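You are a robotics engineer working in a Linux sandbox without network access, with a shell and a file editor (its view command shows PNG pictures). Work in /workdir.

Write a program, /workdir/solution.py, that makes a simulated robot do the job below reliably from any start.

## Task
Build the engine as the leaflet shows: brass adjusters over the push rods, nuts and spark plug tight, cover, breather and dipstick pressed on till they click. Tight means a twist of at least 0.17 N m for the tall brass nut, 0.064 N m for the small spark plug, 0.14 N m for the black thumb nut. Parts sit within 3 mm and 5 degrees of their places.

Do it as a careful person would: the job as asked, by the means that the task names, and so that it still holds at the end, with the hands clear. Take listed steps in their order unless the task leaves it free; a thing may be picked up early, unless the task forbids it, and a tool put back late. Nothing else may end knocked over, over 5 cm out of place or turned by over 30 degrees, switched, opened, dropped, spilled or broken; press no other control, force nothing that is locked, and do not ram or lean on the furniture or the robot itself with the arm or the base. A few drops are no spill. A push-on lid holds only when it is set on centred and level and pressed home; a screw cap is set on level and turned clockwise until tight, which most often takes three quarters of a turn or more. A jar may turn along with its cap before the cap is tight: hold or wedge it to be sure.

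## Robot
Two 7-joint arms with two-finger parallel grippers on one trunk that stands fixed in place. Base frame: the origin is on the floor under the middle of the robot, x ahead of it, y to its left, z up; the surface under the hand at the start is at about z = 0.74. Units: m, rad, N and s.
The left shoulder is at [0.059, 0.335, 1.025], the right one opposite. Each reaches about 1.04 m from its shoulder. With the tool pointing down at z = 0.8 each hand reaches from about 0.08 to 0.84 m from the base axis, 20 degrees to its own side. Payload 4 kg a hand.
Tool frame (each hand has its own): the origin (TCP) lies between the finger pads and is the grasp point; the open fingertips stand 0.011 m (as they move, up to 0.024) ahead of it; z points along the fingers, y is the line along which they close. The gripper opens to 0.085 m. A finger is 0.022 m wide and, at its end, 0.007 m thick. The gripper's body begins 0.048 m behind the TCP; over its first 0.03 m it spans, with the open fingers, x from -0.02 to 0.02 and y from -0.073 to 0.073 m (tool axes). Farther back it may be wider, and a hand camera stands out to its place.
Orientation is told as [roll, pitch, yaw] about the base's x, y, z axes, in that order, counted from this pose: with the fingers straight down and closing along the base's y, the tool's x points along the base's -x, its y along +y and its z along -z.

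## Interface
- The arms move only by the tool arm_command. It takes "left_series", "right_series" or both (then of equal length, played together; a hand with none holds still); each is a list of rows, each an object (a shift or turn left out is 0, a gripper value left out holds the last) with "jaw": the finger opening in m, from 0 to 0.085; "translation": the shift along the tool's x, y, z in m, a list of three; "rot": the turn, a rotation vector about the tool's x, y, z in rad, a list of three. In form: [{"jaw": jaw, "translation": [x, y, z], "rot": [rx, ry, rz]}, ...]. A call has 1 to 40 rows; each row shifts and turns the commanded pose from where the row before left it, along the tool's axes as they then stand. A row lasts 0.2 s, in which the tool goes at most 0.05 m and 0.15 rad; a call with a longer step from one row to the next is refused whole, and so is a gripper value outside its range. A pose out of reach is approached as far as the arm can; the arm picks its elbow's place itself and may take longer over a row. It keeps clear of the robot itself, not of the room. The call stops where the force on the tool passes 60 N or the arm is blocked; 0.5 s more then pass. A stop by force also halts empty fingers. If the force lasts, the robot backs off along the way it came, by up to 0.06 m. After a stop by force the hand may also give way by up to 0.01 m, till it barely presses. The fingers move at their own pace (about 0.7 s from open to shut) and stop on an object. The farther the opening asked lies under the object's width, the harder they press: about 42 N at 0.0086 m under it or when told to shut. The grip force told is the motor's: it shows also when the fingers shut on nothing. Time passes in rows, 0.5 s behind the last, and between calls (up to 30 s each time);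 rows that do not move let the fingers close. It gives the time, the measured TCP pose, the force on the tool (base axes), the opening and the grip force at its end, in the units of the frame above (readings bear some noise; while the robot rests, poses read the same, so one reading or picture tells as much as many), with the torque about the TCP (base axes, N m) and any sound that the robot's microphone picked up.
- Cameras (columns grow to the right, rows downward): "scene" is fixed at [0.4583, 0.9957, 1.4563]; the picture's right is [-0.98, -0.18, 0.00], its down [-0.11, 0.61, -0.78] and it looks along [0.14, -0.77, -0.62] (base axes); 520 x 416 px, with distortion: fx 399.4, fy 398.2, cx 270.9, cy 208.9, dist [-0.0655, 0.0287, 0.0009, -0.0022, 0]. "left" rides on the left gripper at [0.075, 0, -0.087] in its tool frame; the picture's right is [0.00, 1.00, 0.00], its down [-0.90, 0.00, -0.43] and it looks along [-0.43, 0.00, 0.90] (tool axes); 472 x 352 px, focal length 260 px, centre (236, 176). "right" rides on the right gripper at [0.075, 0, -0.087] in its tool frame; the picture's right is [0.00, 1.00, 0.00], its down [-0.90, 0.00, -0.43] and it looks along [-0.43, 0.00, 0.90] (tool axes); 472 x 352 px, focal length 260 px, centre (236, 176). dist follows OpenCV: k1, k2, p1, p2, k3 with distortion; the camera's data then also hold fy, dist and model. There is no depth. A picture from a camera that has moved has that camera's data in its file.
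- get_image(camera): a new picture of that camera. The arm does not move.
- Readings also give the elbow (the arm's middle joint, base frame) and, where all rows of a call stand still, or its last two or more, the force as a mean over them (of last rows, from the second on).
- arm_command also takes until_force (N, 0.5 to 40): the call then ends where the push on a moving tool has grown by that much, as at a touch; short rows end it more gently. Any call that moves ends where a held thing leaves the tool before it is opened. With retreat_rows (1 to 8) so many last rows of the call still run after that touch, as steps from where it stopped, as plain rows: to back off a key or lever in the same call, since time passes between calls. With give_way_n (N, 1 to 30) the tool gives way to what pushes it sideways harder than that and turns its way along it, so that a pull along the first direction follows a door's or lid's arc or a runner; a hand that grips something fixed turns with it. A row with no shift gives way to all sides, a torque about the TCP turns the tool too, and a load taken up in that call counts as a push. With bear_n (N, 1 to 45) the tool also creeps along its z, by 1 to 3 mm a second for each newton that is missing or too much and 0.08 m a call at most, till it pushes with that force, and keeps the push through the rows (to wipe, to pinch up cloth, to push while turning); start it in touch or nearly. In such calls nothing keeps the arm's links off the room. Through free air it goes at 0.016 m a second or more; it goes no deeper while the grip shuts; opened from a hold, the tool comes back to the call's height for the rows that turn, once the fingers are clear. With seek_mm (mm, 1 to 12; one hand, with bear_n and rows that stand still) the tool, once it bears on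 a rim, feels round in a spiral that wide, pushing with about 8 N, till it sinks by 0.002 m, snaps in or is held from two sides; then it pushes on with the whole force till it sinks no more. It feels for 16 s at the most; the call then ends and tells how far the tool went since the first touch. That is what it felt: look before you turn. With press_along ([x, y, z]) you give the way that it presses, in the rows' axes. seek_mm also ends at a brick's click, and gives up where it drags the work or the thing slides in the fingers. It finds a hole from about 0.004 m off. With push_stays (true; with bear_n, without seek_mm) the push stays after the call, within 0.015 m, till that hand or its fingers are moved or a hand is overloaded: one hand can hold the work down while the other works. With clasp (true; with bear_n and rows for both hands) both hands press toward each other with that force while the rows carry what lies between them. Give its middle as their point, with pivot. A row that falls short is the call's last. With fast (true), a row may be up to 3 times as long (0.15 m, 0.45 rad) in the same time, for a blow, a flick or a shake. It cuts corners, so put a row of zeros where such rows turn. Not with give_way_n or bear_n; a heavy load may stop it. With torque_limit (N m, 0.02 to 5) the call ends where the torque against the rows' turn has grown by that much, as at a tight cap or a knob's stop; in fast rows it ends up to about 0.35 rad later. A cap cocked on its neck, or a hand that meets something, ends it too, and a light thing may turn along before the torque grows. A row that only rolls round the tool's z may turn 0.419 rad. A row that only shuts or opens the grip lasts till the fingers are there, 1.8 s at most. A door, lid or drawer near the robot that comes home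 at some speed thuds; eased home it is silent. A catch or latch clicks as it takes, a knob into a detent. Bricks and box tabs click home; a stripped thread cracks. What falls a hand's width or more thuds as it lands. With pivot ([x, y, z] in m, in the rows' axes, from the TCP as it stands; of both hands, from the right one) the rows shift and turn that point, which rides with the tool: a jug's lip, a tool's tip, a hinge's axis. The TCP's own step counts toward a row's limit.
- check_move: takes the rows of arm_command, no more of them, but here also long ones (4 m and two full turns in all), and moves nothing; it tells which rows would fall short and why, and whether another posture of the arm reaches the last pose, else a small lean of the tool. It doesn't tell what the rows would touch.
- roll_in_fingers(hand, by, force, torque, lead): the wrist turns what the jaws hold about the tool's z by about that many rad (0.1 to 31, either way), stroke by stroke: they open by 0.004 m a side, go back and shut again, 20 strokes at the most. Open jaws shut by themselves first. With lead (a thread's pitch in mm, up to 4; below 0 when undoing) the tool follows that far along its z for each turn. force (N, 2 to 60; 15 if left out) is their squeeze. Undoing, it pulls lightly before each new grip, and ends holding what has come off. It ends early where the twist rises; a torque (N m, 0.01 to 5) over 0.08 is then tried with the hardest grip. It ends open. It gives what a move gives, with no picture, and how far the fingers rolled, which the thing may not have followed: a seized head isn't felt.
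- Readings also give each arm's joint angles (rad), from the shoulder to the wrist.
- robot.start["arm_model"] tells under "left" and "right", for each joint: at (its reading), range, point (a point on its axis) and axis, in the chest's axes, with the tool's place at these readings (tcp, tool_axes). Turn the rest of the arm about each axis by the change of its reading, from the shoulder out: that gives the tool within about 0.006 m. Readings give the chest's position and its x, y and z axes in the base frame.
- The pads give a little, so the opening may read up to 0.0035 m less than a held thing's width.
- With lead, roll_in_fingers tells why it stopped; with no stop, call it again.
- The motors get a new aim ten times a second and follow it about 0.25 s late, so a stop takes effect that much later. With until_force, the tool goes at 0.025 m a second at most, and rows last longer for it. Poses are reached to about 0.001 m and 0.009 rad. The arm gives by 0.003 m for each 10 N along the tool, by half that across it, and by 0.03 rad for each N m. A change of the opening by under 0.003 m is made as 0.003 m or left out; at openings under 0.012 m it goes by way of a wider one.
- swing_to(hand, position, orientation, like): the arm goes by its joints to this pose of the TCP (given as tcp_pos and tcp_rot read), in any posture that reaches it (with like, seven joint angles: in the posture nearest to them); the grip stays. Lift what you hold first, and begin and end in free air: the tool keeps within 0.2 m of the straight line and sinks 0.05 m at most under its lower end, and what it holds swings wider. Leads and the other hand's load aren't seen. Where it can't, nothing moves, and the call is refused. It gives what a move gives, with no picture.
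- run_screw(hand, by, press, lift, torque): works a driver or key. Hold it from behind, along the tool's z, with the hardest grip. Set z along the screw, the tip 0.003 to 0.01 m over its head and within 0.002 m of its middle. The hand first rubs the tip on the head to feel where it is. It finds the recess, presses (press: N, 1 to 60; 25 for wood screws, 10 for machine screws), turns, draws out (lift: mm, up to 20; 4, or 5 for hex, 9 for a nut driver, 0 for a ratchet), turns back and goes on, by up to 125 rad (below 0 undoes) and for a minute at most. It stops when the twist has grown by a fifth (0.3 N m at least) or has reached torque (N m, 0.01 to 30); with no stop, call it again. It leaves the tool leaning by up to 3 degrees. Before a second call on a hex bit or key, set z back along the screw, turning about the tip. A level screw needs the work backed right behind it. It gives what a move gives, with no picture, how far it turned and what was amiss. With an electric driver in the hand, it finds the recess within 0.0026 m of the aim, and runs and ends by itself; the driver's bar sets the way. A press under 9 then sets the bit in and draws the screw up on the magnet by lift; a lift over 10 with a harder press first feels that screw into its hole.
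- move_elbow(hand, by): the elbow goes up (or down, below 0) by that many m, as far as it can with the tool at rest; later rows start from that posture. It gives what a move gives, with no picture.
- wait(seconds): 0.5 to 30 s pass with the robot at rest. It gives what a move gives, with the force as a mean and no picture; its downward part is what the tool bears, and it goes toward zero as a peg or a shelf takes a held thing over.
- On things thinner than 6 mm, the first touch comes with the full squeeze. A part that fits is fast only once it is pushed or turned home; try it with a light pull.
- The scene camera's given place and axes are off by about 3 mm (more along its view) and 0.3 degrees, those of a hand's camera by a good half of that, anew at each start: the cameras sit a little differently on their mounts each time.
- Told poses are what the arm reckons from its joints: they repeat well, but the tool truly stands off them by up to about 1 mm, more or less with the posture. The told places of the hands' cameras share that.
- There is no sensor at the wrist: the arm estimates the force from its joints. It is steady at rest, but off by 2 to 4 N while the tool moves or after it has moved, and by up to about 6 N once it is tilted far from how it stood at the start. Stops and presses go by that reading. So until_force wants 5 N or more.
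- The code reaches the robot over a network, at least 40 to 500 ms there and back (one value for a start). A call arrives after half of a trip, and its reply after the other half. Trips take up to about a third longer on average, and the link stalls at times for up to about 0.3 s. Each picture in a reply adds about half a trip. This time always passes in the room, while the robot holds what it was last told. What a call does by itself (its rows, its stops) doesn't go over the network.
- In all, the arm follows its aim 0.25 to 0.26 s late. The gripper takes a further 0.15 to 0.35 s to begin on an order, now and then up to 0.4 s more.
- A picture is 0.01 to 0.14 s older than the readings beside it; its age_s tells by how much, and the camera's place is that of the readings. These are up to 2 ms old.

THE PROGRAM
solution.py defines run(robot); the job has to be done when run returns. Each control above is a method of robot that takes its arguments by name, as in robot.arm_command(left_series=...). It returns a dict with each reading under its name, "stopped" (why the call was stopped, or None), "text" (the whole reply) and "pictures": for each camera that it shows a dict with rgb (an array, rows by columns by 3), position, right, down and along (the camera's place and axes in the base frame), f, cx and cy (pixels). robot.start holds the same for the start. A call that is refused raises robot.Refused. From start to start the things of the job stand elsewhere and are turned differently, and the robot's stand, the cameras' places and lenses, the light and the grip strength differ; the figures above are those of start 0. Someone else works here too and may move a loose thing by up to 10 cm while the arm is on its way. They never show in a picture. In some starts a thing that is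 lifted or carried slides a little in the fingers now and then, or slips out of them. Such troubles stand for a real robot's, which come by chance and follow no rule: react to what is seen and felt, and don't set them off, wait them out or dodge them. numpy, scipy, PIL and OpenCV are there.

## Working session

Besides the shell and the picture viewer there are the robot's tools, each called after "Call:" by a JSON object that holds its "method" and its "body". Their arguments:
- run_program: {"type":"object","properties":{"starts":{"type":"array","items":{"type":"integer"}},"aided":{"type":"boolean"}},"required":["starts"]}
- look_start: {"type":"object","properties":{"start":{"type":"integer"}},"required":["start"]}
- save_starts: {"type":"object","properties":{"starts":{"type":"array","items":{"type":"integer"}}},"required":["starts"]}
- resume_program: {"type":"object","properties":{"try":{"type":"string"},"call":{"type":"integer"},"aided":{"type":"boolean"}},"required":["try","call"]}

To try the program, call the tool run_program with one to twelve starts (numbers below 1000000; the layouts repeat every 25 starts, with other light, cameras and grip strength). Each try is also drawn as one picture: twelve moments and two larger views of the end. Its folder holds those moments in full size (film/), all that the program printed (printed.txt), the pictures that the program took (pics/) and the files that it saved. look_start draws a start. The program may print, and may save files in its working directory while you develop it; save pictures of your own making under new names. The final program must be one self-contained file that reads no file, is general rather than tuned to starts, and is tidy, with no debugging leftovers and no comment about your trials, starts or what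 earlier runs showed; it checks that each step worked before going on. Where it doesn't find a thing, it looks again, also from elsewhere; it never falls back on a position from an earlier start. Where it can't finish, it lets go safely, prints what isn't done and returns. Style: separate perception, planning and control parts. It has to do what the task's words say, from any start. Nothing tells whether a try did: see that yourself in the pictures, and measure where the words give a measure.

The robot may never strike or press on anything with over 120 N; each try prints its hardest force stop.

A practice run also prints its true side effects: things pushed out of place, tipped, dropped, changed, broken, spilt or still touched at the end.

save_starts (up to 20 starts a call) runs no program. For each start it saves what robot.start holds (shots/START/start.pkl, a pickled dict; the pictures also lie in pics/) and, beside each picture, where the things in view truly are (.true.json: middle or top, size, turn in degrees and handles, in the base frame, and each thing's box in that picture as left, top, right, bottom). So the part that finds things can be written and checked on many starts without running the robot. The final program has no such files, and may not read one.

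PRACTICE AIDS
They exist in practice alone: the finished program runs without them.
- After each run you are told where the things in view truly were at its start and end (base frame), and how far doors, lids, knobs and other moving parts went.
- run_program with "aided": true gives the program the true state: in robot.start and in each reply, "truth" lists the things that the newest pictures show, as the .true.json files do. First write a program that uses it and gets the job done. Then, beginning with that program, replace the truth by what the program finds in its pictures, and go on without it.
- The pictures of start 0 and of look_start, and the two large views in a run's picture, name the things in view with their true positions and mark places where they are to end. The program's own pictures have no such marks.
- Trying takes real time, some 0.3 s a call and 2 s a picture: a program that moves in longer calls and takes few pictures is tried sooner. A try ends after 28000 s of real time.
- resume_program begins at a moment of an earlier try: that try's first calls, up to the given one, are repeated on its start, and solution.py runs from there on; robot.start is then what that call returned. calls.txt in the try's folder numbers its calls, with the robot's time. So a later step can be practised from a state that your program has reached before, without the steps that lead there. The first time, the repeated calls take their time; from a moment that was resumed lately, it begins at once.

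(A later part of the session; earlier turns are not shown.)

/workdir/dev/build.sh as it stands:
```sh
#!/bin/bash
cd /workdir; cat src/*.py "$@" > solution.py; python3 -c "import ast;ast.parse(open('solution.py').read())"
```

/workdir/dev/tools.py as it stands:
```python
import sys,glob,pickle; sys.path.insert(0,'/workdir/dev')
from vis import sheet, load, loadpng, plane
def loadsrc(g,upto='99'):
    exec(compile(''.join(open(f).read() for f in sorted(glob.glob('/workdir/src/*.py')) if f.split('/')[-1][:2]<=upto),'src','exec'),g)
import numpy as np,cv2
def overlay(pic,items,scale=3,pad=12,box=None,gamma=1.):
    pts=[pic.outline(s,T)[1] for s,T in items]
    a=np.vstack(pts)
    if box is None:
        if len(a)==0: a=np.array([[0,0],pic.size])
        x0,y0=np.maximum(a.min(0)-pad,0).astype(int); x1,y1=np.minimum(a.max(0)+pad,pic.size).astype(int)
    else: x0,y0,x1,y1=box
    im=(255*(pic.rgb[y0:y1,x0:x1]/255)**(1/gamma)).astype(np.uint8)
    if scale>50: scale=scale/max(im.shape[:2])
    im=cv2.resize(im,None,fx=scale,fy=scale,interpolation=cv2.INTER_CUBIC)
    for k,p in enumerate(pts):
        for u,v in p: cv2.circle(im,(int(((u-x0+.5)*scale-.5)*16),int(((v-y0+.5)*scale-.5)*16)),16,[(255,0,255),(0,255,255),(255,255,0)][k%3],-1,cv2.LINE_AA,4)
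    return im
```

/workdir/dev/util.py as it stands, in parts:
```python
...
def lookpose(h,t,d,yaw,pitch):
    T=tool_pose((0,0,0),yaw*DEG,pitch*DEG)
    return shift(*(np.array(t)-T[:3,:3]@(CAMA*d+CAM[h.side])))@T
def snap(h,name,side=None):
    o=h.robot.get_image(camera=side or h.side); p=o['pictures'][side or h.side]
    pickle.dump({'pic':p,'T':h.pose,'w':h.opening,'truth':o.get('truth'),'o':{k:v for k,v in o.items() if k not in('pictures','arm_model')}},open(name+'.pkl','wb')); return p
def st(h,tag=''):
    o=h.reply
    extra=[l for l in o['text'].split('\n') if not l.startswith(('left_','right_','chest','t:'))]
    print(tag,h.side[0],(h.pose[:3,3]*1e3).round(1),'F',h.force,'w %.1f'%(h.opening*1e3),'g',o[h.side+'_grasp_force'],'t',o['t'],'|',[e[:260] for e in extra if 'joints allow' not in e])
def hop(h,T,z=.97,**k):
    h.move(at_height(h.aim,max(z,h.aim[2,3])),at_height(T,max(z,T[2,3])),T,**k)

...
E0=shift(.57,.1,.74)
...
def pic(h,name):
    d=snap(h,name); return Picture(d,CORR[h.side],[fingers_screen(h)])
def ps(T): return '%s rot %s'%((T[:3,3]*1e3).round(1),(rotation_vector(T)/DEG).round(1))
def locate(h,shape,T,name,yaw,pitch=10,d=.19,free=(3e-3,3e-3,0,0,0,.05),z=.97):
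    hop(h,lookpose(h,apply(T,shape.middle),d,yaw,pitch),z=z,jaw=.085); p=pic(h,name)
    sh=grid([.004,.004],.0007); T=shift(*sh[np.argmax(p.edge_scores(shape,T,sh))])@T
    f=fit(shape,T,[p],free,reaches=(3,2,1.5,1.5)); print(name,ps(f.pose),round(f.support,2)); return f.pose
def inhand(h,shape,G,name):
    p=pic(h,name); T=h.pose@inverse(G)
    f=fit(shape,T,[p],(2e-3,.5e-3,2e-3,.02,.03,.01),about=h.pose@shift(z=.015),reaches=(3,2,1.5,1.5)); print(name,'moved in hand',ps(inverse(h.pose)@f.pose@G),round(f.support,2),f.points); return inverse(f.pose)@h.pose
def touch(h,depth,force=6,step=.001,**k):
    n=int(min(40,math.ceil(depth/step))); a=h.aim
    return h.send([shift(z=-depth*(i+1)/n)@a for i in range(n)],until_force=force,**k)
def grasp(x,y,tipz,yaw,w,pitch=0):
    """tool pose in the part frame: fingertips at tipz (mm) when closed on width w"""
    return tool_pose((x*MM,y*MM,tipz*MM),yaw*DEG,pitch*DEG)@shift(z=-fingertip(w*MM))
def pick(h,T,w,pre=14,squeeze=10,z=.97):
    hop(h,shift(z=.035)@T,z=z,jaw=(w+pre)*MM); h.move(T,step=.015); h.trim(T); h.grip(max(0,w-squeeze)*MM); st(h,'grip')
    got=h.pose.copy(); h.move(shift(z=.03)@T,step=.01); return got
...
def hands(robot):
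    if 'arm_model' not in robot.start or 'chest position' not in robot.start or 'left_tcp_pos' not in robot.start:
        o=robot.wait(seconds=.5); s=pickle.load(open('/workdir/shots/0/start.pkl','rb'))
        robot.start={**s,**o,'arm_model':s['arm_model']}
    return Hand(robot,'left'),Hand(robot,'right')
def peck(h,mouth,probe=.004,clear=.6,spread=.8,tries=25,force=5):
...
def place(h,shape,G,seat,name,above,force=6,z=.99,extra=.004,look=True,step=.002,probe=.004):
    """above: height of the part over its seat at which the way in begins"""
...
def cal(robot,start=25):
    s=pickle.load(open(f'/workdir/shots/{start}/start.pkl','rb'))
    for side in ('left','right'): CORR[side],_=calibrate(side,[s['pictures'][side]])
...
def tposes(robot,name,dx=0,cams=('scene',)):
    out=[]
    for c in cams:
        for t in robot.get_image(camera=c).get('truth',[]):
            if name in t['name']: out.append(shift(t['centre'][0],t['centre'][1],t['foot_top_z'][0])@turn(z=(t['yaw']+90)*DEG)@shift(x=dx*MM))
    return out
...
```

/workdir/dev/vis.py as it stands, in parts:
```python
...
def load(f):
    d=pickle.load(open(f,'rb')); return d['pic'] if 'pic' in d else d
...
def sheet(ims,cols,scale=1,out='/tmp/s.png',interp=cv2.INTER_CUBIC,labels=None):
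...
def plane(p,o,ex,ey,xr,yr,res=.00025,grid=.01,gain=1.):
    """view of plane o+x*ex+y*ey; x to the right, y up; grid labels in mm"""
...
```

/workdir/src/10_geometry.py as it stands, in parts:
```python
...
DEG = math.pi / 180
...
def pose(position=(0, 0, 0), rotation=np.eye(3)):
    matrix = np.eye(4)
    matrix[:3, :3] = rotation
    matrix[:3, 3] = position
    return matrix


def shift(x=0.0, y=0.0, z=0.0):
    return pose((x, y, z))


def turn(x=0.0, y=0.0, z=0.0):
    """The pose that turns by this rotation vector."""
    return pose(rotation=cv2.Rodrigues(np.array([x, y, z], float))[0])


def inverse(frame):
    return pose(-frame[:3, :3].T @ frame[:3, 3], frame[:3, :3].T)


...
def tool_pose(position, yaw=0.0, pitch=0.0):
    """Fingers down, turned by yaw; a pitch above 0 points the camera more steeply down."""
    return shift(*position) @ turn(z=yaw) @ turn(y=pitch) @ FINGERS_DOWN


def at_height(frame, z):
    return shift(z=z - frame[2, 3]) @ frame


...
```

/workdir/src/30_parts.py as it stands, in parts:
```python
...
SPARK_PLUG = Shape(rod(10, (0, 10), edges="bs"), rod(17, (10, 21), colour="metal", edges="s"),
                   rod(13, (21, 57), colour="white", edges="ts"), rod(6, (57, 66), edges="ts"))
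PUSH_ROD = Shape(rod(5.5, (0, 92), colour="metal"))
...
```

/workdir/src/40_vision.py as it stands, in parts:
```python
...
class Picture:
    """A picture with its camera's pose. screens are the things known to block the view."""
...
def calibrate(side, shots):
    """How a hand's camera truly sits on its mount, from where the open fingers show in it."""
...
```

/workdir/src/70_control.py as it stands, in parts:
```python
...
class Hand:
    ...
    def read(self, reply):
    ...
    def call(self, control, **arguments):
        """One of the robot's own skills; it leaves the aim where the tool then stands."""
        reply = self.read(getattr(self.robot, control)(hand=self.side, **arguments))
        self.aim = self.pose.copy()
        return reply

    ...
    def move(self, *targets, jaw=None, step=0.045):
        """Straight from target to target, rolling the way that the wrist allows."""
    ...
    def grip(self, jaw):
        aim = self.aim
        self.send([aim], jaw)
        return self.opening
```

Call:
{"method": "resume_program", "body": {"try": "runs/020_start25", "call": 173, "aided": true}}

```text
start 25: the program crashed; ended at 526 s after 21 calls; force stops 0; side effects: te plug is still touched; picture: runs/021_start25/film.png
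truly, at the start (base frame, m): cam follower middle [0.645, -0.145, 0.754], turned 8.0 degrees; push rod middle [0.7, -0.241, 0.791], turned -90.0 degrees; push rod middle [0.7, -0.283, 0.791], turned -90.0 degrees; yellow base gasket middle [0.696, 0.338, 0.753], turned -87.0 degrees; cylinder barrel middle [0.387, 0.252, 0.768], turned 81.0 degrees; copper head gasket middle [0.702, 0.474, 0.753], turned -94.0 degrees; finned cylinder head middle [0.385, 0.512, 0.774], turned 133.0 degrees; rocker assembly middle [0.574, -0.331, 0.756], turned -54.0 degrees; tall brass nut middle [0.588, -0.218, 0.751], turned 94.0 degrees; tall brass nut middle [0.744, -0.042, 0.751], turned -145.0 degrees; tall brass nut middle [0.636, -0.405, 0.751], turned -138.0 degrees; tall brass nut middle [0.738, 0.092, 0.751], turned -175.0 degrees; small spark plug middle [0.7, -0.199, 0.78], turned -90.0 degrees; black thumb nut middle [0.715, 0.002, 0.747], turned -7.0 degrees; red rocker cover middle [0.836, -0.054, 0.762], turned 60.0 degrees; blue breather middle [0.414, -0.179, 0.754], turned -19.0 degrees
truly, at the end (base frame, m): cylinder barrel middle [0.563, 0.1, 0.849], turned -90.0 degrees; copper head gasket middle [0.563, 0.1, 0.878], turned -90.0 degrees; finned cylinder head middle [0.562, 0.1, 0.913], turned -90.0 degrees; rocker assembly middle [0.574, -0.331, 0.756], turned -54.0 degrees; tall brass nut middle [0.54, 0.06, 0.92], turned 18.0 degrees; tall brass nut middle [0.744, -0.042, 0.751], turned -145.0 degrees; tall brass nut middle [0.636, -0.405, 0.751], turned -138.0 degrees; tall brass nut middle [0.738, 0.092, 0.751], turned -175.0 degrees; small spark plug middle [0.622, 0.024, 1.024], turned -157.0 degrees; black thumb nut middle [0.715, 0.002,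 0.747], turned -7.0 degrees; red rocker cover middle [0.836, -0.054, 0.762], turned 60.0 degrees; blue breather middle [0.414, -0.179, 0.754], turned -19.0 degrees; yellow dipstick middle [0.562, -0.1, 0.749], turned -22.0 degrees
roll r [539.5  59.8 949.9] F [ 1.5 -0.5 -0.1] w 34.3 g 0.0 t 400.2 | ['fingers rolled: 14.992', 'strokes: 6']
[0.03, 0.28, -0.07] ['stopped', 'text', 't', 'fingers rolled', 'strokes', 'truth', 'pictures']
TRUTH brass [([0.54, 0.06, 0.922], [0.907, 0.937], -139.0, 0)]
roll r [539.5  59.9 948.2] F [-0.4  0.2  0. ] w 34.3 g 0.1 t 460.4 | ['fingers rolled: 13.963', 'strokes: 5']
[-0.06, 0.08, -0.1] ['stopped', 'text', 't', 'fingers rolled', 'strokes', 'truth', 'pictures']
TRUTH brass [([0.54, 0.06, 0.92], [0.905, 0.935], 140.0, 0)]
roll r [538.7  59.7 947.8] F [ 0.3 -1.6 -0.6] w 34.3 g 0.1 t 485.4 | ['fingers rolled: 1.658', 'strokes: 3', 'stopped: the twist at the wrist rose to the torque asked for']
[0.24, 0.26, 0.01] ['stopped', 'text', 't', 'fingers rolled', 'strokes', 'truth', 'pictures']
TRUTH brass [([0.54, 0.06, 0.92], [0.905, 0.935], 22.0, 0)]
roll r [539.1  59.7 948. ] F [ 0.8 -1.2 -0.6] w 34.3 g 0.1 t 496.8 | ['fingers rolled: 0.017', 'strokes: 2', 'stopped: the twist at the wrist rose to the torque asked for']
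[0.01, 0.15, 0.04] ['stopped', 'text', 't', 'fingers rolled', 'strokes', 'truth', 'pictures']
TRUTH brass [([0.54, 0.06, 0.92], [0.905, 0.935], 18.0, 0)]
plug [ 700.3 -199.1  747. ] rot [0. 0. 0.] 0.61
grip r [ 698.4 -200.2  803.7] F [-0.9 -0.6  9. ] w 11.9 g 28.4 t 514.9 | []
Traceback (most recent call last):
  File "solution.py", line 779, in run
    hop(R,shift(z=.03)@seat@G,z=1.05); inhand(R,SPARK_PLUG,G,'plugh')
    ~~~^^^^^^^^^^^^^^^^^^^^^^^^^^^^^^
  File "solution.py", line 680, in hop
    h.move(at_height(h.aim,max(z,h.aim[2,3])),at_height(T,max(z,T[2,3])),T,**k)
    ~~~~~~^^^^^^^^^^^^^^^^^^^^^^^^^^^^^^^^^^^^^^^^^^^^^^^^^^^^^^^^^^^^^^^^^^^^^
  File "solution.py", line 648, in move
    self.follow(poses, jaw)
    ~~~~~~~~~~~^^^^^^^^^^^^
  File "solution.py", line 636, in follow
    raise Trouble(f"the {self.side} arm fell short: {self.reply['stopped']}")
<run_path>.Trouble: the right arm fell short: None
```

```bash
cd /workdir; tail -22 runs/021_start25/calls.txt | tr '\n' ';'; cat >> dev/util.py <<'E'
def zof(h,name):
    for c in (h.side,'scene'):
        t=[(t['centre'],t['foot_top_z'],t['yaw'],t['tilt']) for t in h.robot.get_image(camera=c).get('truth',[]) if name in t['name'] and abs(t['centre'][0]-.56)<.07 and abs(t['centre'][1]-.06)<.1]
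        if t: print('TRUTH',name,t); return
E
cat > dev/ex11.py <<'E'
def run(robot):
    L,R=hands(robot); cal(robot)
    for tq in (.25,.3,.4,.5,.65,.8):
        o=R.call('roll_in_fingers',by=3,lead=1.0,torque=tq); st(R,'roll %g'%tq); zof(R,'brass')
    R.move(at_height(R.aim,1.0))
    P=locate(R,SPARK_PLUG,shift(.7,-.199,.747),'plug',0,-10,.17,free=(3e-3,3e-3,0,0,0,0),z=1.0)
    G=grasp(0,0,40,-90,12); got=pick(R,P@G,12,pre=12,squeeze=12); G=inverse(P)@got
    seat=E0@shift(.03,0,.155); G=turn(z=-90*DEG)@G
    hop(R,shift(z=.03)@seat@G,z=1.01); inhand(R,SPARK_PLUG,G,'plugh')
    R.move(shift(z=.013)@seat@G,step=.008); touch(R,.02,5); st(R); print(ps(inverse(seat)@R.pose@inverse(G))); pic(R,'plugon')
    R.grip(.022); zof(R,'plug')
    for k in range(3):
        o=R.call('roll_in_fingers',by=12.6,lead=1.0,torque=.1); st(R,'roll'); zof(R,'plug')
        if 'rose' in o['text']: break
    for tq in (.1,.13,.16,.2,.25,.3,.4):
        o=R.call('roll_in_fingers',by=3,lead=1.0,torque=tq); st(R,'roll %g'%tq); zof(R,'plug')
E
dev/build.sh dev/util.py dev/ex11.py
```

```text
173 329.9 s roll_in_fingers;174 400.2 s roll_in_fingers;175 400.3 s get_image;176 460.4 s roll_in_fingers;177 460.5 s get_image;178 485.4 s roll_in_fingers;179 485.5 s get_image;180 496.8 s roll_in_fingers;181 496.9 s get_image;182 498.2 s arm_command;183 505.4 s arm_command;184 505.6 s get_image;185 508.1 s arm_command;186 509.5 s arm_command;187 510.5 s arm_command;188 511.5 s arm_command;189 512.5 s arm_command;190 513.5 s arm_command;191 514.9 s arm_command;192 516.6 s arm_command;193 517.6 s arm_command;194 525.8 s arm_command;
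```

Call:
{"method": "resume_program", "body": {"try": "runs/021_start25", "call": 180, "aided": true}}

```text
start 25: the program crashed; ended at 630 s after 24 calls; force stops 0; side effects: te plug is still touched; picture: runs/022_start25/film.png
truly, at the start (base frame, m): cam follower middle [0.645, -0.145, 0.754], turned 8.0 degrees; push rod middle [0.7, -0.241, 0.791], turned -90.0 degrees; push rod middle [0.7, -0.283, 0.791], turned -90.0 degrees; yellow base gasket middle [0.696, 0.338, 0.753], turned -87.0 degrees; cylinder barrel middle [0.387, 0.252, 0.768], turned 81.0 degrees; copper head gasket middle [0.702, 0.474, 0.753], turned -94.0 degrees; finned cylinder head middle [0.385, 0.512, 0.774], turned 133.0 degrees; rocker assembly middle [0.574, -0.331, 0.756], turned -54.0 degrees; tall brass nut middle [0.588, -0.218, 0.751], turned 94.0 degrees; tall brass nut middle [0.744, -0.042, 0.751], turned -145.0 degrees; tall brass nut middle [0.636, -0.405, 0.751], turned -138.0 degrees; tall brass nut middle [0.738, 0.092, 0.751], turned -175.0 degrees; small spark plug middle [0.7, -0.199, 0.78], turned -90.0 degrees; black thumb nut middle [0.715, 0.002, 0.747], turned -7.0 degrees; red rocker cover middle [0.836, -0.054, 0.762], turned 60.0 degrees; blue breather middle [0.414, -0.179, 0.754], turned -19.0 degrees
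truly, at the end (base frame, m): push rod middle [0.7, -0.283, 0.791], turned -90.0 degrees; cylinder barrel middle [0.563, 0.1, 0.849], turned -90.0 degrees; copper head gasket middle [0.563, 0.1, 0.878], turned -90.0 degrees; finned cylinder head middle [0.562, 0.1, 0.913], turned -90.0 degrees; rocker assembly middle [0.574, -0.331, 0.756], turned -54.0 degrees; tall brass nut middle [0.54, 0.06, 0.92], turned 7.0 degrees; tall brass nut middle [0.744, -0.042, 0.751], turned -145.0 degrees; tall brass nut middle [0.636, -0.405, 0.751], turned -138.0 degrees; tall brass nut middle [0.738, 0.092, 0.751], turned -175.0 degrees; small spark plug middle [0.605, 0.073, 0.979], turned -172.0 degrees; black thumb nut middle [0.715, 0.002, 0.747], turned -7.0 degrees; red rocker cover middle [0.836, -0.054, 0.762], turned 60.0 degrees; blue breather middle [0.414, -0.179, 0.754], turned -19.0 degrees; yellow dipstick middle [0.562, -0.1, 0.749], turned -22.0 degrees; leaflet middle [0.904, 0.324, 0.873], turned -95.0 degrees
roll 0.25 r [538.7  60.1 947.8] F [ 0.9 -1.8  0.7] w 34.3 g 0.1 t 508.3 | ['fingers rolled: 0.035', 'strokes: 2', 'stopped: the twist at the wrist rose to the torque asked for']
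TRUTH brass [([0.54, 0.06, 0.92], [0.905, 0.935], 16.0, 0)]
roll 0.3 r [538.8  60.2 947.9] F [ 0.7 -0.2 -0.7] w 34.3 g 0.1 t 520.0 | ['fingers rolled: 0.017', 'strokes: 2', 'stopped: the twist at the wrist rose to the torque asked for']
TRUTH brass [([0.54, 0.06, 0.92], [0.905, 0.935], 12.0, 0)]
roll 0.4 r [538.4  60.5 947.8] F [ 2.  -1.5 -0.1] w 34.3 g 0.2 t 532.4 | ['fingers rolled: 0.017', 'strokes: 2', 'stopped: the twist at the wrist rose to the torque asked for']
TRUTH brass [([0.54, 0.06, 0.92], [0.905, 0.935], 10.0, 0)]
roll 0.5 r [539.   61.3 947.4] F [-0.1  0.4 -0.8] w 34.7 g 0.1 t 551.9 | ['fingers rolled: 3.002', 'strokes: 3']
TRUTH brass [([0.54, 0.06, 0.92], [0.905, 0.935], 9.0, 0)]
roll 0.65 r [539.7  60.3 946.6] F [ 1.  -0.2  0. ] w 34.0 g 0.1 t 573.4 | ['fingers rolled: 3.002', 'strokes: 2']
TRUTH brass [([0.54, 0.06, 0.92], [0.905, 0.935], 8.0, 0)]
roll 0.8 r [539.4  59.4 947. ] F [0.4 0.1 0.6] w 34.7 g 0.0 t 598.0 | ['fingers rolled: 3.002', 'strokes: 3']
TRUTH brass [([0.54, 0.06, 0.92], [0.905, 0.935], 7.0, 0)]
plug [ 700.3 -199.2  747. ] rot [0. 0. 0.] 0.57
grip r [ 700.1 -198.6  811.8] F [-1.7  0.   0.8] w 11.9 g 42.6 t 620.7 | []
Traceback (most recent call last):
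  File "solution.py", line 779, in run
    hop(R,shift(z=.03)@seat@G,z=1.01); inhand(R,SPARK_PLUG,G,'plugh')
    ~~~^^^^^^^^^^^^^^^^^^^^^^^^^^^^^^
  File "solution.py", line 680, in hop
    h.move(at_height(h.aim,max(z,h.aim[2,3])),at_height(T,max(z,T[2,3])),T,**k)
    ~~~~~~^^^^^^^^^^^^^^^^^^^^^^^^^^^^^^^^^^^^^^^^^^^^^^^^^^^^^^^^^^^^^^^^^^^^^
  File "solution.py", line 648, in move
    self.follow(poses, jaw)
    ~~~~~~~~~~~^^^^^^^^^^^^
  File "solution.py", line 636, in follow
    raise Trouble(f"the {self.side} arm fell short: {self.reply['stopped']}")
<run_path>.Trouble: the right arm fell short: None
```

```bash
cd /workdir
tail -14 runs/022_start25/calls.txt | tr '\n' ';'
cat > dev/ex12.py <<'E'
def run(robot):
    L,R=hands(robot); cal(robot)
    P=shift(.7,-.199,.747)
    G=grasp(0,0,42,-270,12,25); T=P@G
    hop(R,shift(z=.05)@T,z=.97,jaw=.024); R.move(T,step=.015); R.grip(0); st(R,'grip'); G=inverse(P)@R.pose; R.move(shift(z=.03)@T,step=.01)
    seat=E0@shift(.03,0,.155); G=turn(z=130*DEG)@G
    R.move(at_height(R.aim,1.02)); R.move(at_height(shift(y=-.08)@seat@G,1.02),at_height(seat@G,1.02),shift(z=.03)@seat@G); inhand(R,SPARK_PLUG,G,'plugh')
    R.move(shift(z=.013)@seat@G,step=.008); touch(R,.02,5); st(R); print(ps(inverse(seat)@R.pose@inverse(G))); pic(R,'plugon')
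    R.grip(.022); zof(R,'plug'); R.move(shift(z=.05)@R.aim); R.move(tool_pose([.45,-.3,1.05],-90*DEG))
    z=[t for t in robot.get_image(camera='scene')['truth'] if 'plug' in t['name']][0]['foot_top_z'][0]
    T=shift(.6,.1,z)@grasp(0,0,40,180,12)
    hop(L,shift(z=.04)@T,z=1.03,jaw=.022); L.move(T,step=.015)
    for k in range(4):
        o=L.call('roll_in_fingers',by=12.6,lead=1.0,torque=.1); st(L,'roll'); zof(L,'plug')
        if 'rose' in o['text']: break
    for tq in (.1,.13,.16,.2,.25,.3):
        o=L.call('roll_in_fingers',by=2,lead=1.0,torque=tq); st(L,'roll %g'%tq); zof(L,'plug')
E
dev/build.sh dev/util.py dev/ex12.py
```

```text
191 598.0 s roll_in_fingers;192 598.1 s get_image;193 599.4 s arm_command;194 605.2 s arm_command;195 610.2 s arm_command;196 610.4 s get_image;197 614.9 s arm_command;198 616.3 s arm_command;199 617.3 s arm_command;200 618.3 s arm_command;201 619.3 s arm_command;202 620.7 s arm_command;203 622.4 s arm_command;204 629.7 s arm_command;
```

Call:
{"method": "resume_program", "body": {"try": "runs/022_start25", "call": 194, "aided": true}}

```text
start 25: the program crashed; ended at 620 s after 5 calls; force stops 0; side effects: te plug is still touched; picture: runs/023_start25/film.png
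truly, at the start (base frame, m): cam follower middle [0.645, -0.145, 0.754], turned 8.0 degrees; push rod middle [0.7, -0.241, 0.791], turned -90.0 degrees; push rod middle [0.7, -0.283, 0.791], turned -90.0 degrees; yellow base gasket middle [0.696, 0.338, 0.753], turned -87.0 degrees; cylinder barrel middle [0.387, 0.252, 0.768], turned 81.0 degrees; copper head gasket middle [0.702, 0.474, 0.753], turned -94.0 degrees; finned cylinder head middle [0.385, 0.512, 0.774], turned 133.0 degrees; rocker assembly middle [0.574, -0.331, 0.756], turned -54.0 degrees; tall brass nut middle [0.588, -0.218, 0.751], turned 94.0 degrees; tall brass nut middle [0.744, -0.042, 0.751], turned -145.0 degrees; tall brass nut middle [0.636, -0.405, 0.751], turned -138.0 degrees; tall brass nut middle [0.738, 0.092, 0.751], turned -175.0 degrees; small spark plug middle [0.7, -0.199, 0.78], turned -90.0 degrees; black thumb nut middle [0.715, 0.002, 0.747], turned -7.0 degrees; red rocker cover middle [0.836, -0.054, 0.762], turned 60.0 degrees; blue breather middle [0.414, -0.179, 0.754], turned -19.0 degrees
truly, at the end (base frame, m): push rod middle [0.7, -0.241, 0.791], turned -90.0 degrees; push rod middle [0.7, -0.283, 0.791], turned -90.0 degrees; cylinder barrel middle [0.563, 0.1, 0.849], turned -90.0 degrees; finned cylinder head middle [0.562, 0.1, 0.913], turned -90.0 degrees; rocker assembly middle [0.574, -0.331, 0.756], turned -54.0 degrees; tall brass nut middle [0.54, 0.06, 0.92], turned 7.0 degrees; tall brass nut middle [0.744, -0.042, 0.751], turned -145.0 degrees; tall brass nut middle [0.636, -0.405, 0.751], turned -138.0 degrees; tall brass nut middle [0.738, 0.092, 0.751], turned -175.0 degrees; small spark plug middle [0.698, -0.199, 0.966], turned -90.0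 degrees; black thumb nut middle [0.715, 0.002, 0.747], turned -7.0 degrees; red rocker cover middle [0.836, -0.054, 0.762], turned 60.0 degrees; blue breather middle [0.414, -0.179, 0.754], turned -19.0 degrees; yellow dipstick middle [0.562, -0.1, 0.749], turned -22.0 degrees
grip r [ 699.9 -189.7  811.1] F [-0.2  1.8  0.8] w 11.9 g 43.0 t 614.5 | []
Traceback (most recent call last):
  File "solution.py", line 777, in run
    R.move(at_height(R.aim,1.02)); R.move(at_height(shift(y=-.08)@seat@G,1.02),at_height(seat@G,1.02),shift(z=.03)@seat@G); inhand(R,SPARK_PLUG,G,'plugh')
    ~~~~~~^^^^^^^^^^^^^^^^^^^^^^^
  File "solution.py", line 648, in move
    self.follow(poses, jaw)
    ~~~~~~~~~~~^^^^^^^^^^^^
  File "solution.py", line 636, in follow
    raise Trouble(f"the {self.side} arm fell short: {self.reply['stopped']}")
<run_path>.Trouble: the right arm fell short: None
```

```bash
cd /workdir; sed -i 's/R.move(at_height(R.aim,1.02)); R.move(/R.move(at_height(R.aim,.9),tool_pose((.6,-.18,.93),-200*DEG,25*DEG),tool_pose((.6,-.15,.98),-140*DEG,25*DEG)); R.move(/' dev/ex12.py; dev/build.sh dev/util.py dev/ex12.py
```

```text
(no output)
```

Call:
{"method": "resume_program", "body": {"try": "runs/022_start25", "call": 194, "aided": true}}

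```text
start 25: the program ran to its end; ended at 662 s after 37 calls; force stops 0; side effects: none; picture: runs/024_start25/film.png
truly, at the start (base frame, m): cam follower middle [0.645, -0.145, 0.754], turned 8.0 degrees; push rod middle [0.7, -0.241, 0.791], turned -90.0 degrees; push rod middle [0.7, -0.283, 0.791], turned -90.0 degrees; yellow base gasket middle [0.696, 0.338, 0.753], turned -87.0 degrees; cylinder barrel middle [0.387, 0.252, 0.768], turned 81.0 degrees; copper head gasket middle [0.702, 0.474, 0.753], turned -94.0 degrees; finned cylinder head middle [0.385, 0.512, 0.774], turned 133.0 degrees; rocker assembly middle [0.574, -0.331, 0.756], turned -54.0 degrees; tall brass nut middle [0.588, -0.218, 0.751], turned 94.0 degrees; tall brass nut middle [0.744, -0.042, 0.751], turned -145.0 degrees; tall brass nut middle [0.636, -0.405, 0.751], turned -138.0 degrees; tall brass nut middle [0.738, 0.092, 0.751], turned -175.0 degrees; small spark plug middle [0.7, -0.199, 0.78], turned -90.0 degrees; black thumb nut middle [0.715, 0.002, 0.747], turned -7.0 degrees; red rocker cover middle [0.836, -0.054, 0.762], turned 60.0 degrees; blue breather middle [0.414, -0.179, 0.754], turned -19.0 degrees
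truly, at the end (base frame, m): push rod middle [0.7, -0.241, 0.791], turned -90.0 degrees; push rod middle [0.7, -0.283, 0.791], turned -90.0 degrees; yellow base gasket middle [0.563, 0.101, 0.821], turned -90.0 degrees; cylinder barrel middle [0.563, 0.1, 0.849], turned -90.0 degrees; copper head gasket middle [0.563, 0.1, 0.878], turned -90.0 degrees; finned cylinder head middle [0.562, 0.1, 0.913], turned -90.0 degrees; rocker assembly middle [0.574, -0.331, 0.756], turned -54.0 degrees; tall brass nut middle [0.54, 0.06, 0.92], turned 7.0 degrees; tall brass nut middle [0.744, -0.042, 0.751], turned -145.0 degrees; tall brass nut middle [0.636, -0.405, 0.751], turned -138.0 degrees; tall brass nut middle [0.738, 0.092, 0.751], turned -175.0 degrees; small spark plug middle [0.592, 0.071, 0.912], turned -42.0 degrees; black thumb nut middle [0.715, 0.002, 0.747], turned -7.0 degrees; red rocker cover middle [0.836, -0.054, 0.762], turned 60.0 degrees; blue breather middle [0.414, -0.179, 0.754], turned -19.0 degrees; yellow dipstick middle [0.562, -0.1, 0.749], turned -22.0 degrees
 g 43.2 t 626.8 | ["stopped in row 7 (right hand): the force on the tool changed by as much as was asked; the commanded pose now lies on the row's line, as far along as the tool got"]
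[1.1 0.2 9.8] rot [ 0.1 -0.5 -0.1]
TRUTH plug [([0.598, 0.07, 0.917], [0.905, 0.928], -125.0, 86)]
roll l [600.1 100.3 962.6] F [-0.7  1.1 -0.6] w 0.0 g 33.1 t 641.1 | ['fingers rolled: 0.0', 'strokes: 0', 'stopped: the jaws are shut, and hold nothing']
TRUTH plug [([0.592, 0.071, 0.912], [0.899, 0.926], -42.0, 93)]
roll l [600.1 100.3 962.6] F [-0.8  1.1 -0.7] w 0.0 g 32.9 t 643.4 | ['fingers rolled: 0.0', 'strokes: 0', 'stopped: the jaws are shut, and hold nothing']
TRUTH plug [([0.592, 0.071, 0.912], [0.899, 0.926], -42.0, 93)]
roll l [600.1 100.3 962.6] F [-0.7  1.  -0.7] w 0.0 g 33.4 t 645.6 | ['fingers rolled: 0.0', 'strokes: 0', 'stopped: the jaws are shut, and hold nothing']
TRUTH plug [([0.592, 0.071, 0.912], [0.899, 0.926], -42.0, 93)]
roll l [600.1 100.3 962.7] F [-0.6  1.  -0.7] w 0.0 g 33.8 t 647.9 | ['fingers rolled: 0.0', 'strokes: 0', 'stopped: the jaws are shut, and hold nothing']
TRUTH plug [([0.592, 0.071, 0.912], [0.899, 0.926], -42.0, 93)]
roll 0.1 l [600.1 100.3 962.7] F [-0.7  1.1 -0.6] w 0.0 g 33.0 t 650.2 | ['fingers rolled: 0.0', 'strokes: 0', 'stopped: the jaws are shut, and hold nothing']
TRUTH plug [([0.592, 0.071, 0.912], [0.899, 0.926], -42.0, 93)]
roll 0.13 l [600.1 100.3 962.7] F [-0.6  1.1 -0.7] w 0.0 g 32.9 t 652.5 | ['fingers rolled: 0.0', 'strokes: 0', 'stopped: the jaws are shut, and hold nothing']
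TRUTH plug [([0.592, 0.071, 0.912], [0.899, 0.926], -42.0, 93)]
roll 0.16 l [600.1 100.3 962.6] F [-0.6  1.3 -0.8] w 0.0 g 33.3 t 654.8 | ['fingers rolled: 0.0', 'strokes: 0', 'stopped: the jaws are shut, and hold nothing']
TRUTH plug [([0.592, 0.071, 0.912], [0.899, 0.926], -42.0, 93)]
roll 0.2 l [600.1 100.3 962.6] F [-0.6  1.2 -0.7] w 0.0 g 33.4 t 657.1 | ['fingers rolled: 0.0', 'strokes: 0', 'stopped: the jaws are shut, and hold nothing']
TRUTH plug [([0.592, 0.071, 0.912], [0.899, 0.926], -42.0, 93)]
roll 0.25 l [600.1 100.3 962.6] F [-0.6  1.2 -0.8] w 0.0 g 33.5 t 659.4 | ['fingers rolled: 0.0', 'strokes: 0', 'stopped: the jaws are shut, and hold nothing']
TRUTH plug [([0.592, 0.071, 0.912], [0.899, 0.926], -42.0, 93)]
roll 0.3 l [600.1 100.3 962.7] F [-0.3  1.2 -0.7] w 0.0 g 32.8 t 661.6 | ['fingers rolled: 0.0', 'strokes: 0', 'stopped: the jaws are shut, and hold nothing']
TRUTH plug [([0.592, 0.071, 0.912], [0.899, 0.926], -42.0, 93)]
```

```bash
cd /workdir; head -3 runs/024_start25/printed.txt | cut -c1-150; sed -n 195,206p runs/024_start25/calls.txt | tr '\n' ';'; python -c "
import sys; sys.path.insert(0,'dev')
from vis import *
g=lambda f,b:(255*(load(f)['rgb'][b[1]:b[3],b[0]:b[2]]/255.)**.7).astype(np.uint8)
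sheet([g('runs/024_start25/plugh.pkl',(156,90,316,280)),g('runs/024_start25/plugon.pkl',(156,90,316,280)),g('runs/022_start25/plug.pkl',(156,90,316,280))],3,3.2)
"
```

```text
grip r [ 700.  -189.1  811.6] F [-0.4  1.1  0.4] w 11.9 g 42.6 t 614.5 | []
plugh moved in hand [-0.8 -0.1  0.5] rot [-0.  -0.7 -0. ] 0.54 70
 r [593.   93.8 969.3] F [1.3 0.5 2.7] w 11.9 g 43.2 t 626.8 | ["stopped in row 7 (right hand): the force on the tool changed by as much as was asked;
195 611.5 s arm_command;196 613.1 s arm_command;197 614.5 s arm_command;198 616.2 s arm_command;199 620.8 s arm_command;200 623.0 s arm_command;201 623.1 s get_image;202 624.7 s arm_command;203 626.8 s arm_command;204 626.9 s get_image;205 628.2 s arm_command;206 628.3 s get_image;
```

View /tmp/s.png

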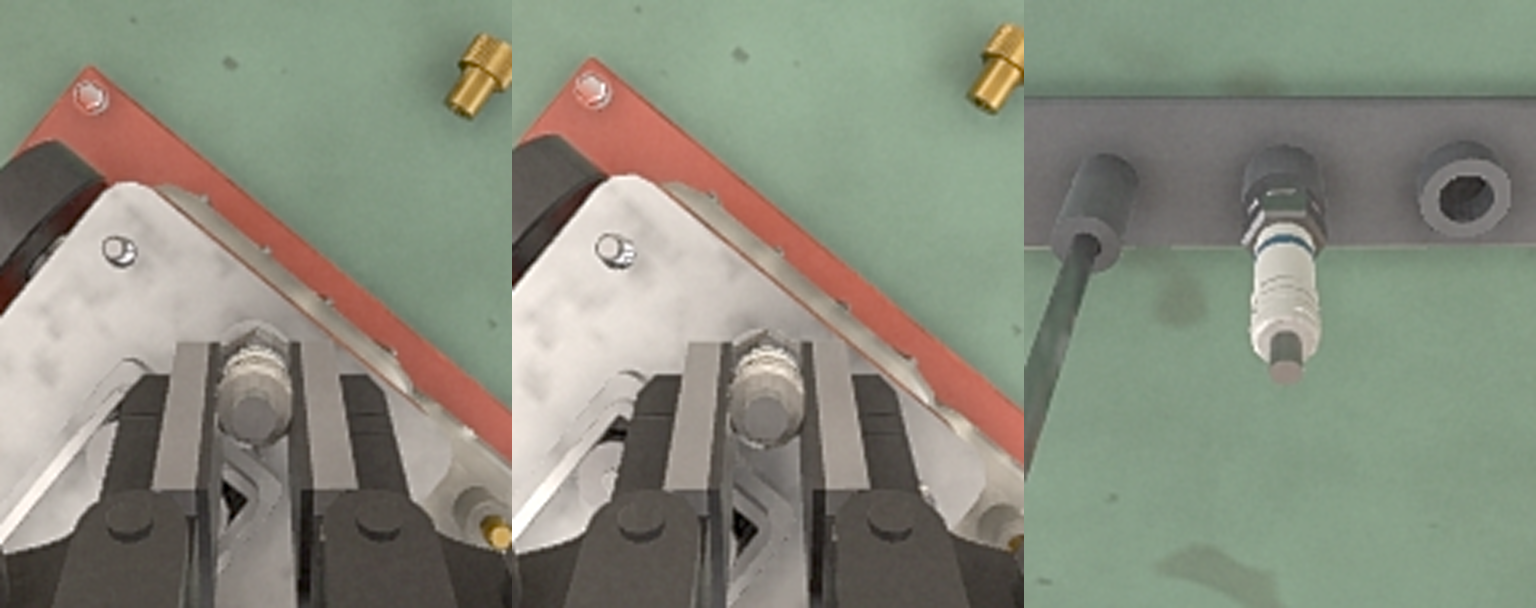

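```bash
cd /workdir; python - <<'E'
s=open('dev/ex12.py').read()
i=s.index("    P=shift(.7,-.199"); j=s.index("    R.grip(.022)")
s=s[:i]+"    R.jaw=0; peck(R,shift(z=-.003)@R.aim,.003,spread=1.); touch(R,.012,5); st(R)\n"+s[j:]
s=s.replace("if 'rose' in o['text']: break","if 'stopped' in o['text']: break").replace("    for tq in (.1,.13","    if 'nothing' in o['text']: return\n    for tq in (.1,.13")
open('dev/ex12.py','w').write(s)
E
dev/build.sh dev/util.py dev/ex12.py
```

```text
(no output)
```

Call:
{"method": "resume_program", "body": {"try": "runs/024_start25", "call": 202, "aided": true}}

```text
start 25: the program ran to its end; ended at 960 s after 76 calls; force stops 0; side effects: none; picture: runs/025_start25/film.png
truly, at the start (base frame, m): cam follower middle [0.645, -0.145, 0.754], turned 8.0 degrees; push rod middle [0.7, -0.241, 0.791], turned -90.0 degrees; push rod middle [0.7, -0.283, 0.791], turned -90.0 degrees; yellow base gasket middle [0.696, 0.338, 0.753], turned -87.0 degrees; cylinder barrel middle [0.387, 0.252, 0.768], turned 81.0 degrees; copper head gasket middle [0.702, 0.474, 0.753], turned -94.0 degrees; finned cylinder head middle [0.385, 0.512, 0.774], turned 133.0 degrees; rocker assembly middle [0.574, -0.331, 0.756], turned -54.0 degrees; tall brass nut middle [0.588, -0.218, 0.751], turned 94.0 degrees; tall brass nut middle [0.744, -0.042, 0.751], turned -145.0 degrees; tall brass nut middle [0.636, -0.405, 0.751], turned -138.0 degrees; tall brass nut middle [0.738, 0.092, 0.751], turned -175.0 degrees; small spark plug middle [0.7, -0.199, 0.78], turned -90.0 degrees; black thumb nut middle [0.715, 0.002, 0.747], turned -7.0 degrees; red rocker cover middle [0.836, -0.054, 0.762], turned 60.0 degrees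; blue breather middle [0.414, -0.179, 0.754], turned -19.0 degrees
truly, at the end (base frame, m): push rod middle [0.7, -0.241, 0.791], turned -90.0 degrees; cam follower middle [0.527, 0.089, 0.817], turned 56.0 degrees; push rod middle [0.7, -0.283, 0.791], turned -90.0 degrees; cylinder barrel middle [0.563, 0.1, 0.849], turned -90.0 degrees; finned cylinder head middle [0.562, 0.1, 0.913], turned -90.0 degrees; rocker assembly middle [0.574, -0.331, 0.756], turned -54.0 degrees; tall brass nut middle [0.54, 0.06, 0.92], turned 8.0 degrees; tall brass nut middle [0.744, -0.042, 0.751], turned -145.0 degrees; tall brass nut middle [0.636, -0.405, 0.751], turned -138.0 degrees; tall brass nut middle [0.738, 0.092, 0.751], turned -175.0 degrees; small spark plug middle [0.599, 0.1, 0.927], turned 41.0 degrees; black thumb nut middle [0.715, 0.002, 0.747], turned -7.0 degrees; red rocker cover middle [0.836, -0.054, 0.762], turned 60.0 degrees; blue breather middle [0.414, -0.179, 0.754], turned -19.0 degrees; yellow dipstick middle [0.562, -0.1, 0.749], turned -22.0 degrees; leaflet middle [0.904, 0.324, 0.873], turned -95.0 degrees
] peck 8 [0.3 0.2 0.4] peck 9 [-0.6  2.1  0.4] peck 10 [-0.3  1.3  0.3] peck 11 [-0.2 -1.4  0.6] peck 12 [1.4 0.  0.5] peck 13 [-1.1  0.1  0.4] peck 14 [ 0.8 -0.8  0.4] peck 15 [0.9 1.2 0.5] peck 16 [-1.1 -1.3  0.4] peck 17 [-1.3  1.1  0.5] peck 18 [ 0.7 -1.7  0.4] peck 19 [-0.9 -1.   0.5] peck 20 [-2.1  0.5  0.5] peck 21 [1.4 0.8 0.6] peck 22 [ 1.6 -1.3  0.6] peck 23 [0.  2.1 0.3] peck 24 [-1.9 -0.3 -5.3]
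 r [591.1  93.4 963.6] F [ 2.5 -1.3  1.7] w 11.9 g 42.2 t 700.8 | ["stopped in row 5 (right hand): the force on the tool changed by as much as was asked; the commanded pose now lies on the row's line, as far along as the tool got"]
TRUTH plug [([0.599, 0.1, 0.932], [0.899, 0.965], 41.0, 0)]
roll l [599.1  99.8 961.1] F [-0.3  1.  -1.2] w 18.5 g 0.1 t 761.4 | ['fingers rolled: 12.601', 'strokes: 5']
TRUTH plug [([0.599, 0.1, 0.93], [0.897, 0.963], 40.0, 0)]
roll l [598.4  99.6 959.8] F [-0.3  0.8 -1.4] w 18.5 g 0.1 t 819.9 | ['fingers rolled: 12.601', 'strokes: 5']
TRUTH plug [([0.599, 0.1, 0.928], [0.895, 0.961], 39.0, 0)]
roll l [599.4 100.  959.6] F [-1.3  1.6 -1.4] w 18.5 g 0.0 t 858.8 | ['fingers rolled: 5.969', 'strokes: 4', 'stopped: the twist at the wrist rose to the torque asked for']
TRUTH plug [([0.599, 0.1, 0.927], [0.894, 0.96], 46.0, 0)]
roll 0.1 l [599.5 100.1 959.7] F [-0.7  1.4 -2.1] w 18.5 g 0.1 t 870.9 | ['fingers rolled: 0.035', 'strokes: 2', 'stopped: the twist at the wrist rose to the torque asked for']
TRUTH plug [([0.599, 0.1, 0.927], [0.894, 0.96], 42.0, 0)]
roll 0.13 l [599.2  99.7 959.9] F [ 0.1  0.  -0.7] w 18.5 g 0.1 t 882.2 | ['fingers rolled: 0.035', 'strokes: 2', 'stopped: the twist at the wrist rose to the torque asked for']
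TRUTH plug [([0.599, 0.1, 0.927], [0.894, 0.96], 41.0, 0)]
roll 0.16 l [599.2  99.7 959.9] F [-1.4  0.4 -1.9] w 18.5 g 0.1 t 893.9 | ['fingers rolled: 0.035', 'strokes: 2', 'stopped: the twist at the wrist rose to the torque asked for']
TRUTH plug [([0.599, 0.1, 0.927], [0.894, 0.96], 41.0, 0)]
roll 0.2 l [599.3  99.6 960. ] F [-1.   1.3 -0.9] w 18.5 g 0.1 t 912.4 | ['fingers rolled: 2.007', 'strokes: 2']
TRUTH plug [([0.599, 0.1, 0.927], [0.894, 0.96], 41.0, 0)]
roll 0.25 l [599.   99.6 960.1] F [-1.   0.3 -1.7] w 18.5 g 0.1 t 936.2 | ['fingers rolled: 2.007', 'strokes: 2']
TRUTH plug [([0.599, 0.1, 0.927], [0.894, 0.96], 41.0, 0)]
roll 0.3 l [598.7  99.6 960. ] F [-0.9  1.3 -0.8] w 18.5 g 0.0 t 959.6 | ['fingers rolled: 2.007', 'strokes: 2']
TRUTH plug [([0.599, 0.1, 0.927], [0.894, 0.96], 41.0, 0)]
```

```bash
cd /workdir
cat > /tmp/a.py <<'E'
import sys; sys.path.insert(0,'/workdir/dev')
from tools import *
loadsrc(globals(),'40')
s=pickle.load(open('shots/25/start.pkl','rb')); C,_=calibrate('left',[s['pictures']['left']])
ims=[]
for k,z in ((0,.913),(2,.905),(1,.921),(3,.905)):
    d=load(f'runs/018_start25/stack_{k}.pkl'); p=Picture(d,C); d=dict(d,position=p.eye,right=p.camera[:3,0],down=p.camera[:3,1],along=p.camera[:3,2],cx=d['cx']-.5,cy=d['cy']-.5)
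    ims.append(plane(d,(.5695,.1,z),(1,0,0),(0,1,0),(-.065,.05),(-.04,.04),.00016,gain=1.3))
sheet(ims,2,labels=[173,165,181,165])
E
python /tmp/a.py
```

```text
(no output)
```

View /tmp/s.png

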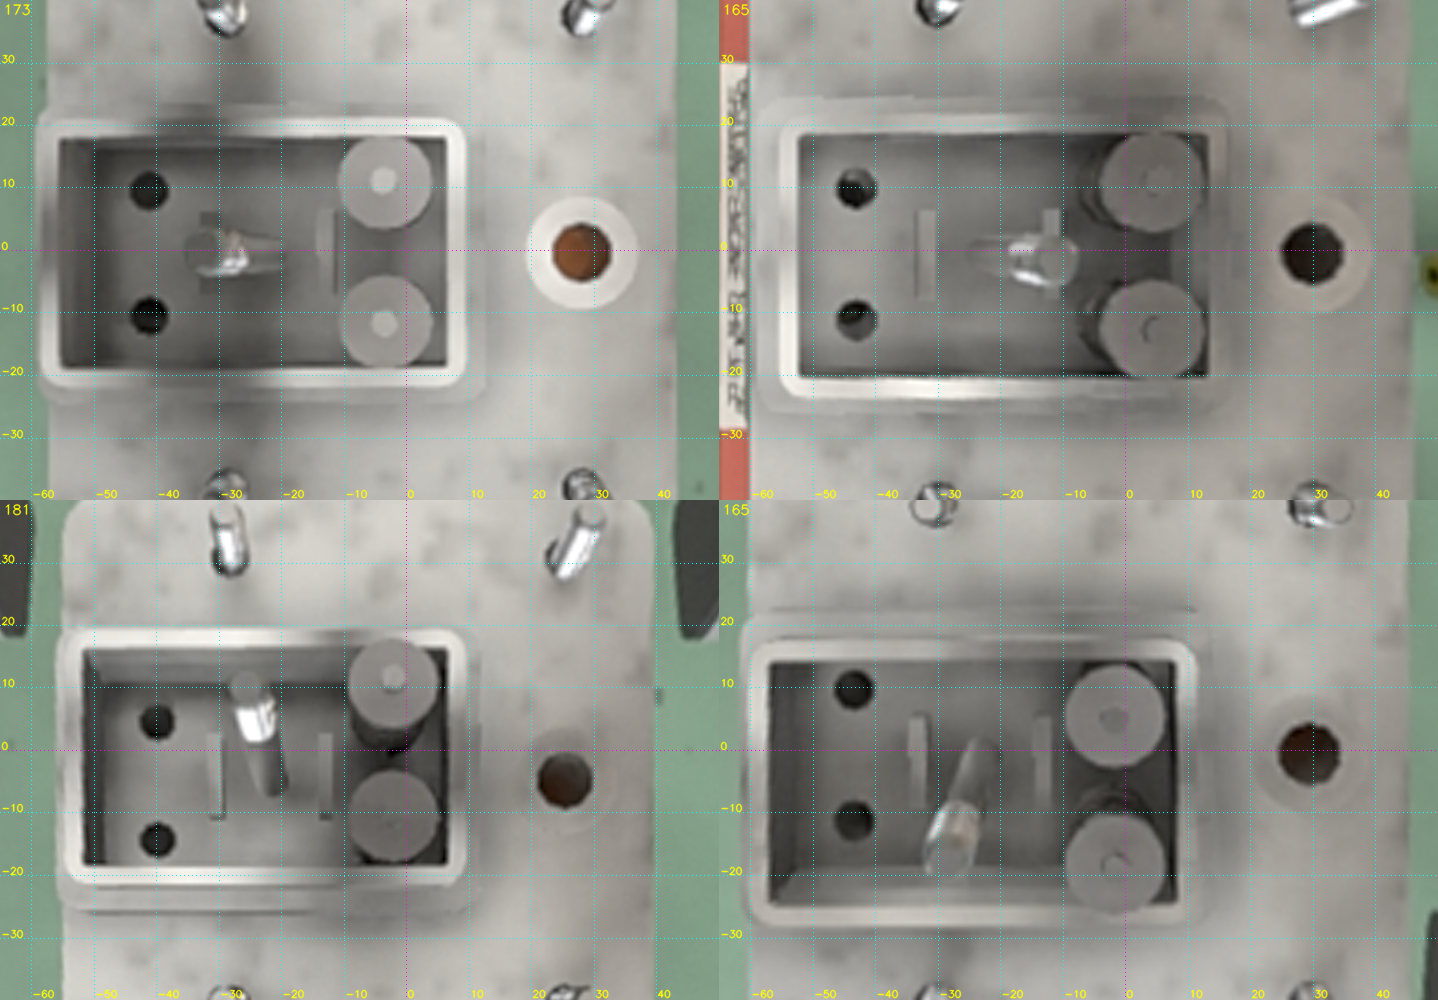

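```bash
cd /workdir; tail -2 runs/025_start25/calls.txt; cat > dev/ex13.py <<'E'
def run(robot):
    L,R=hands(robot); cal(robot)
    L.move(at_height(L.aim,1.03),tool_pose([.35,.45,1.05],90*DEG))
    H=E0@shift(-.0006,0,0)
    for k,y in enumerate((-.241,-.283)):
        P=locate(R,PUSH_ROD,shift(.7,y,.745),f'rod{k}',-45,-10,.19,free=(3e-3,3e-3,0,0.02,0.02,0),z=.96)
        G=grasp(0,0,78,-90,5.5); got=pick(R,P@G,5.5,pre=9,squeeze=6,z=.93); G=inverse(P)@got
        R.move(at_height(R.aim,.93),tool_pose((.5,-.1,1.03),-90*DEG))
        place(R,PUSH_ROD,G,H@shift(-.043,.0105*(1,-1)[k],.091),f'rod{k}',.074,z=1.035,extra=-.015,step=.003)
        R.grip(.013); zof(R,'rod'); R.move(at_height(R.aim,1.0)); R.move(tool_pose((.5,-.15,1.0),-90*DEG))
    t=tposes(robot,'rocker as')[0]; print(ps(t))
    for k,(yaw,pitch) in enumerate([(-60,20),(-150,10),(-240,0),(-10,-20),(-100,-25)]):
        hop(R,lookpose(R,(.574,-.331,.76),.15,yaw,pitch),z=.88,jaw=.085); snap(R,f'rocker_{k}')
E
dev/build.sh dev/util.py dev/ex13.py
```

```text
277 959.6 s roll_in_fingers
278 959.7 s get_image
```

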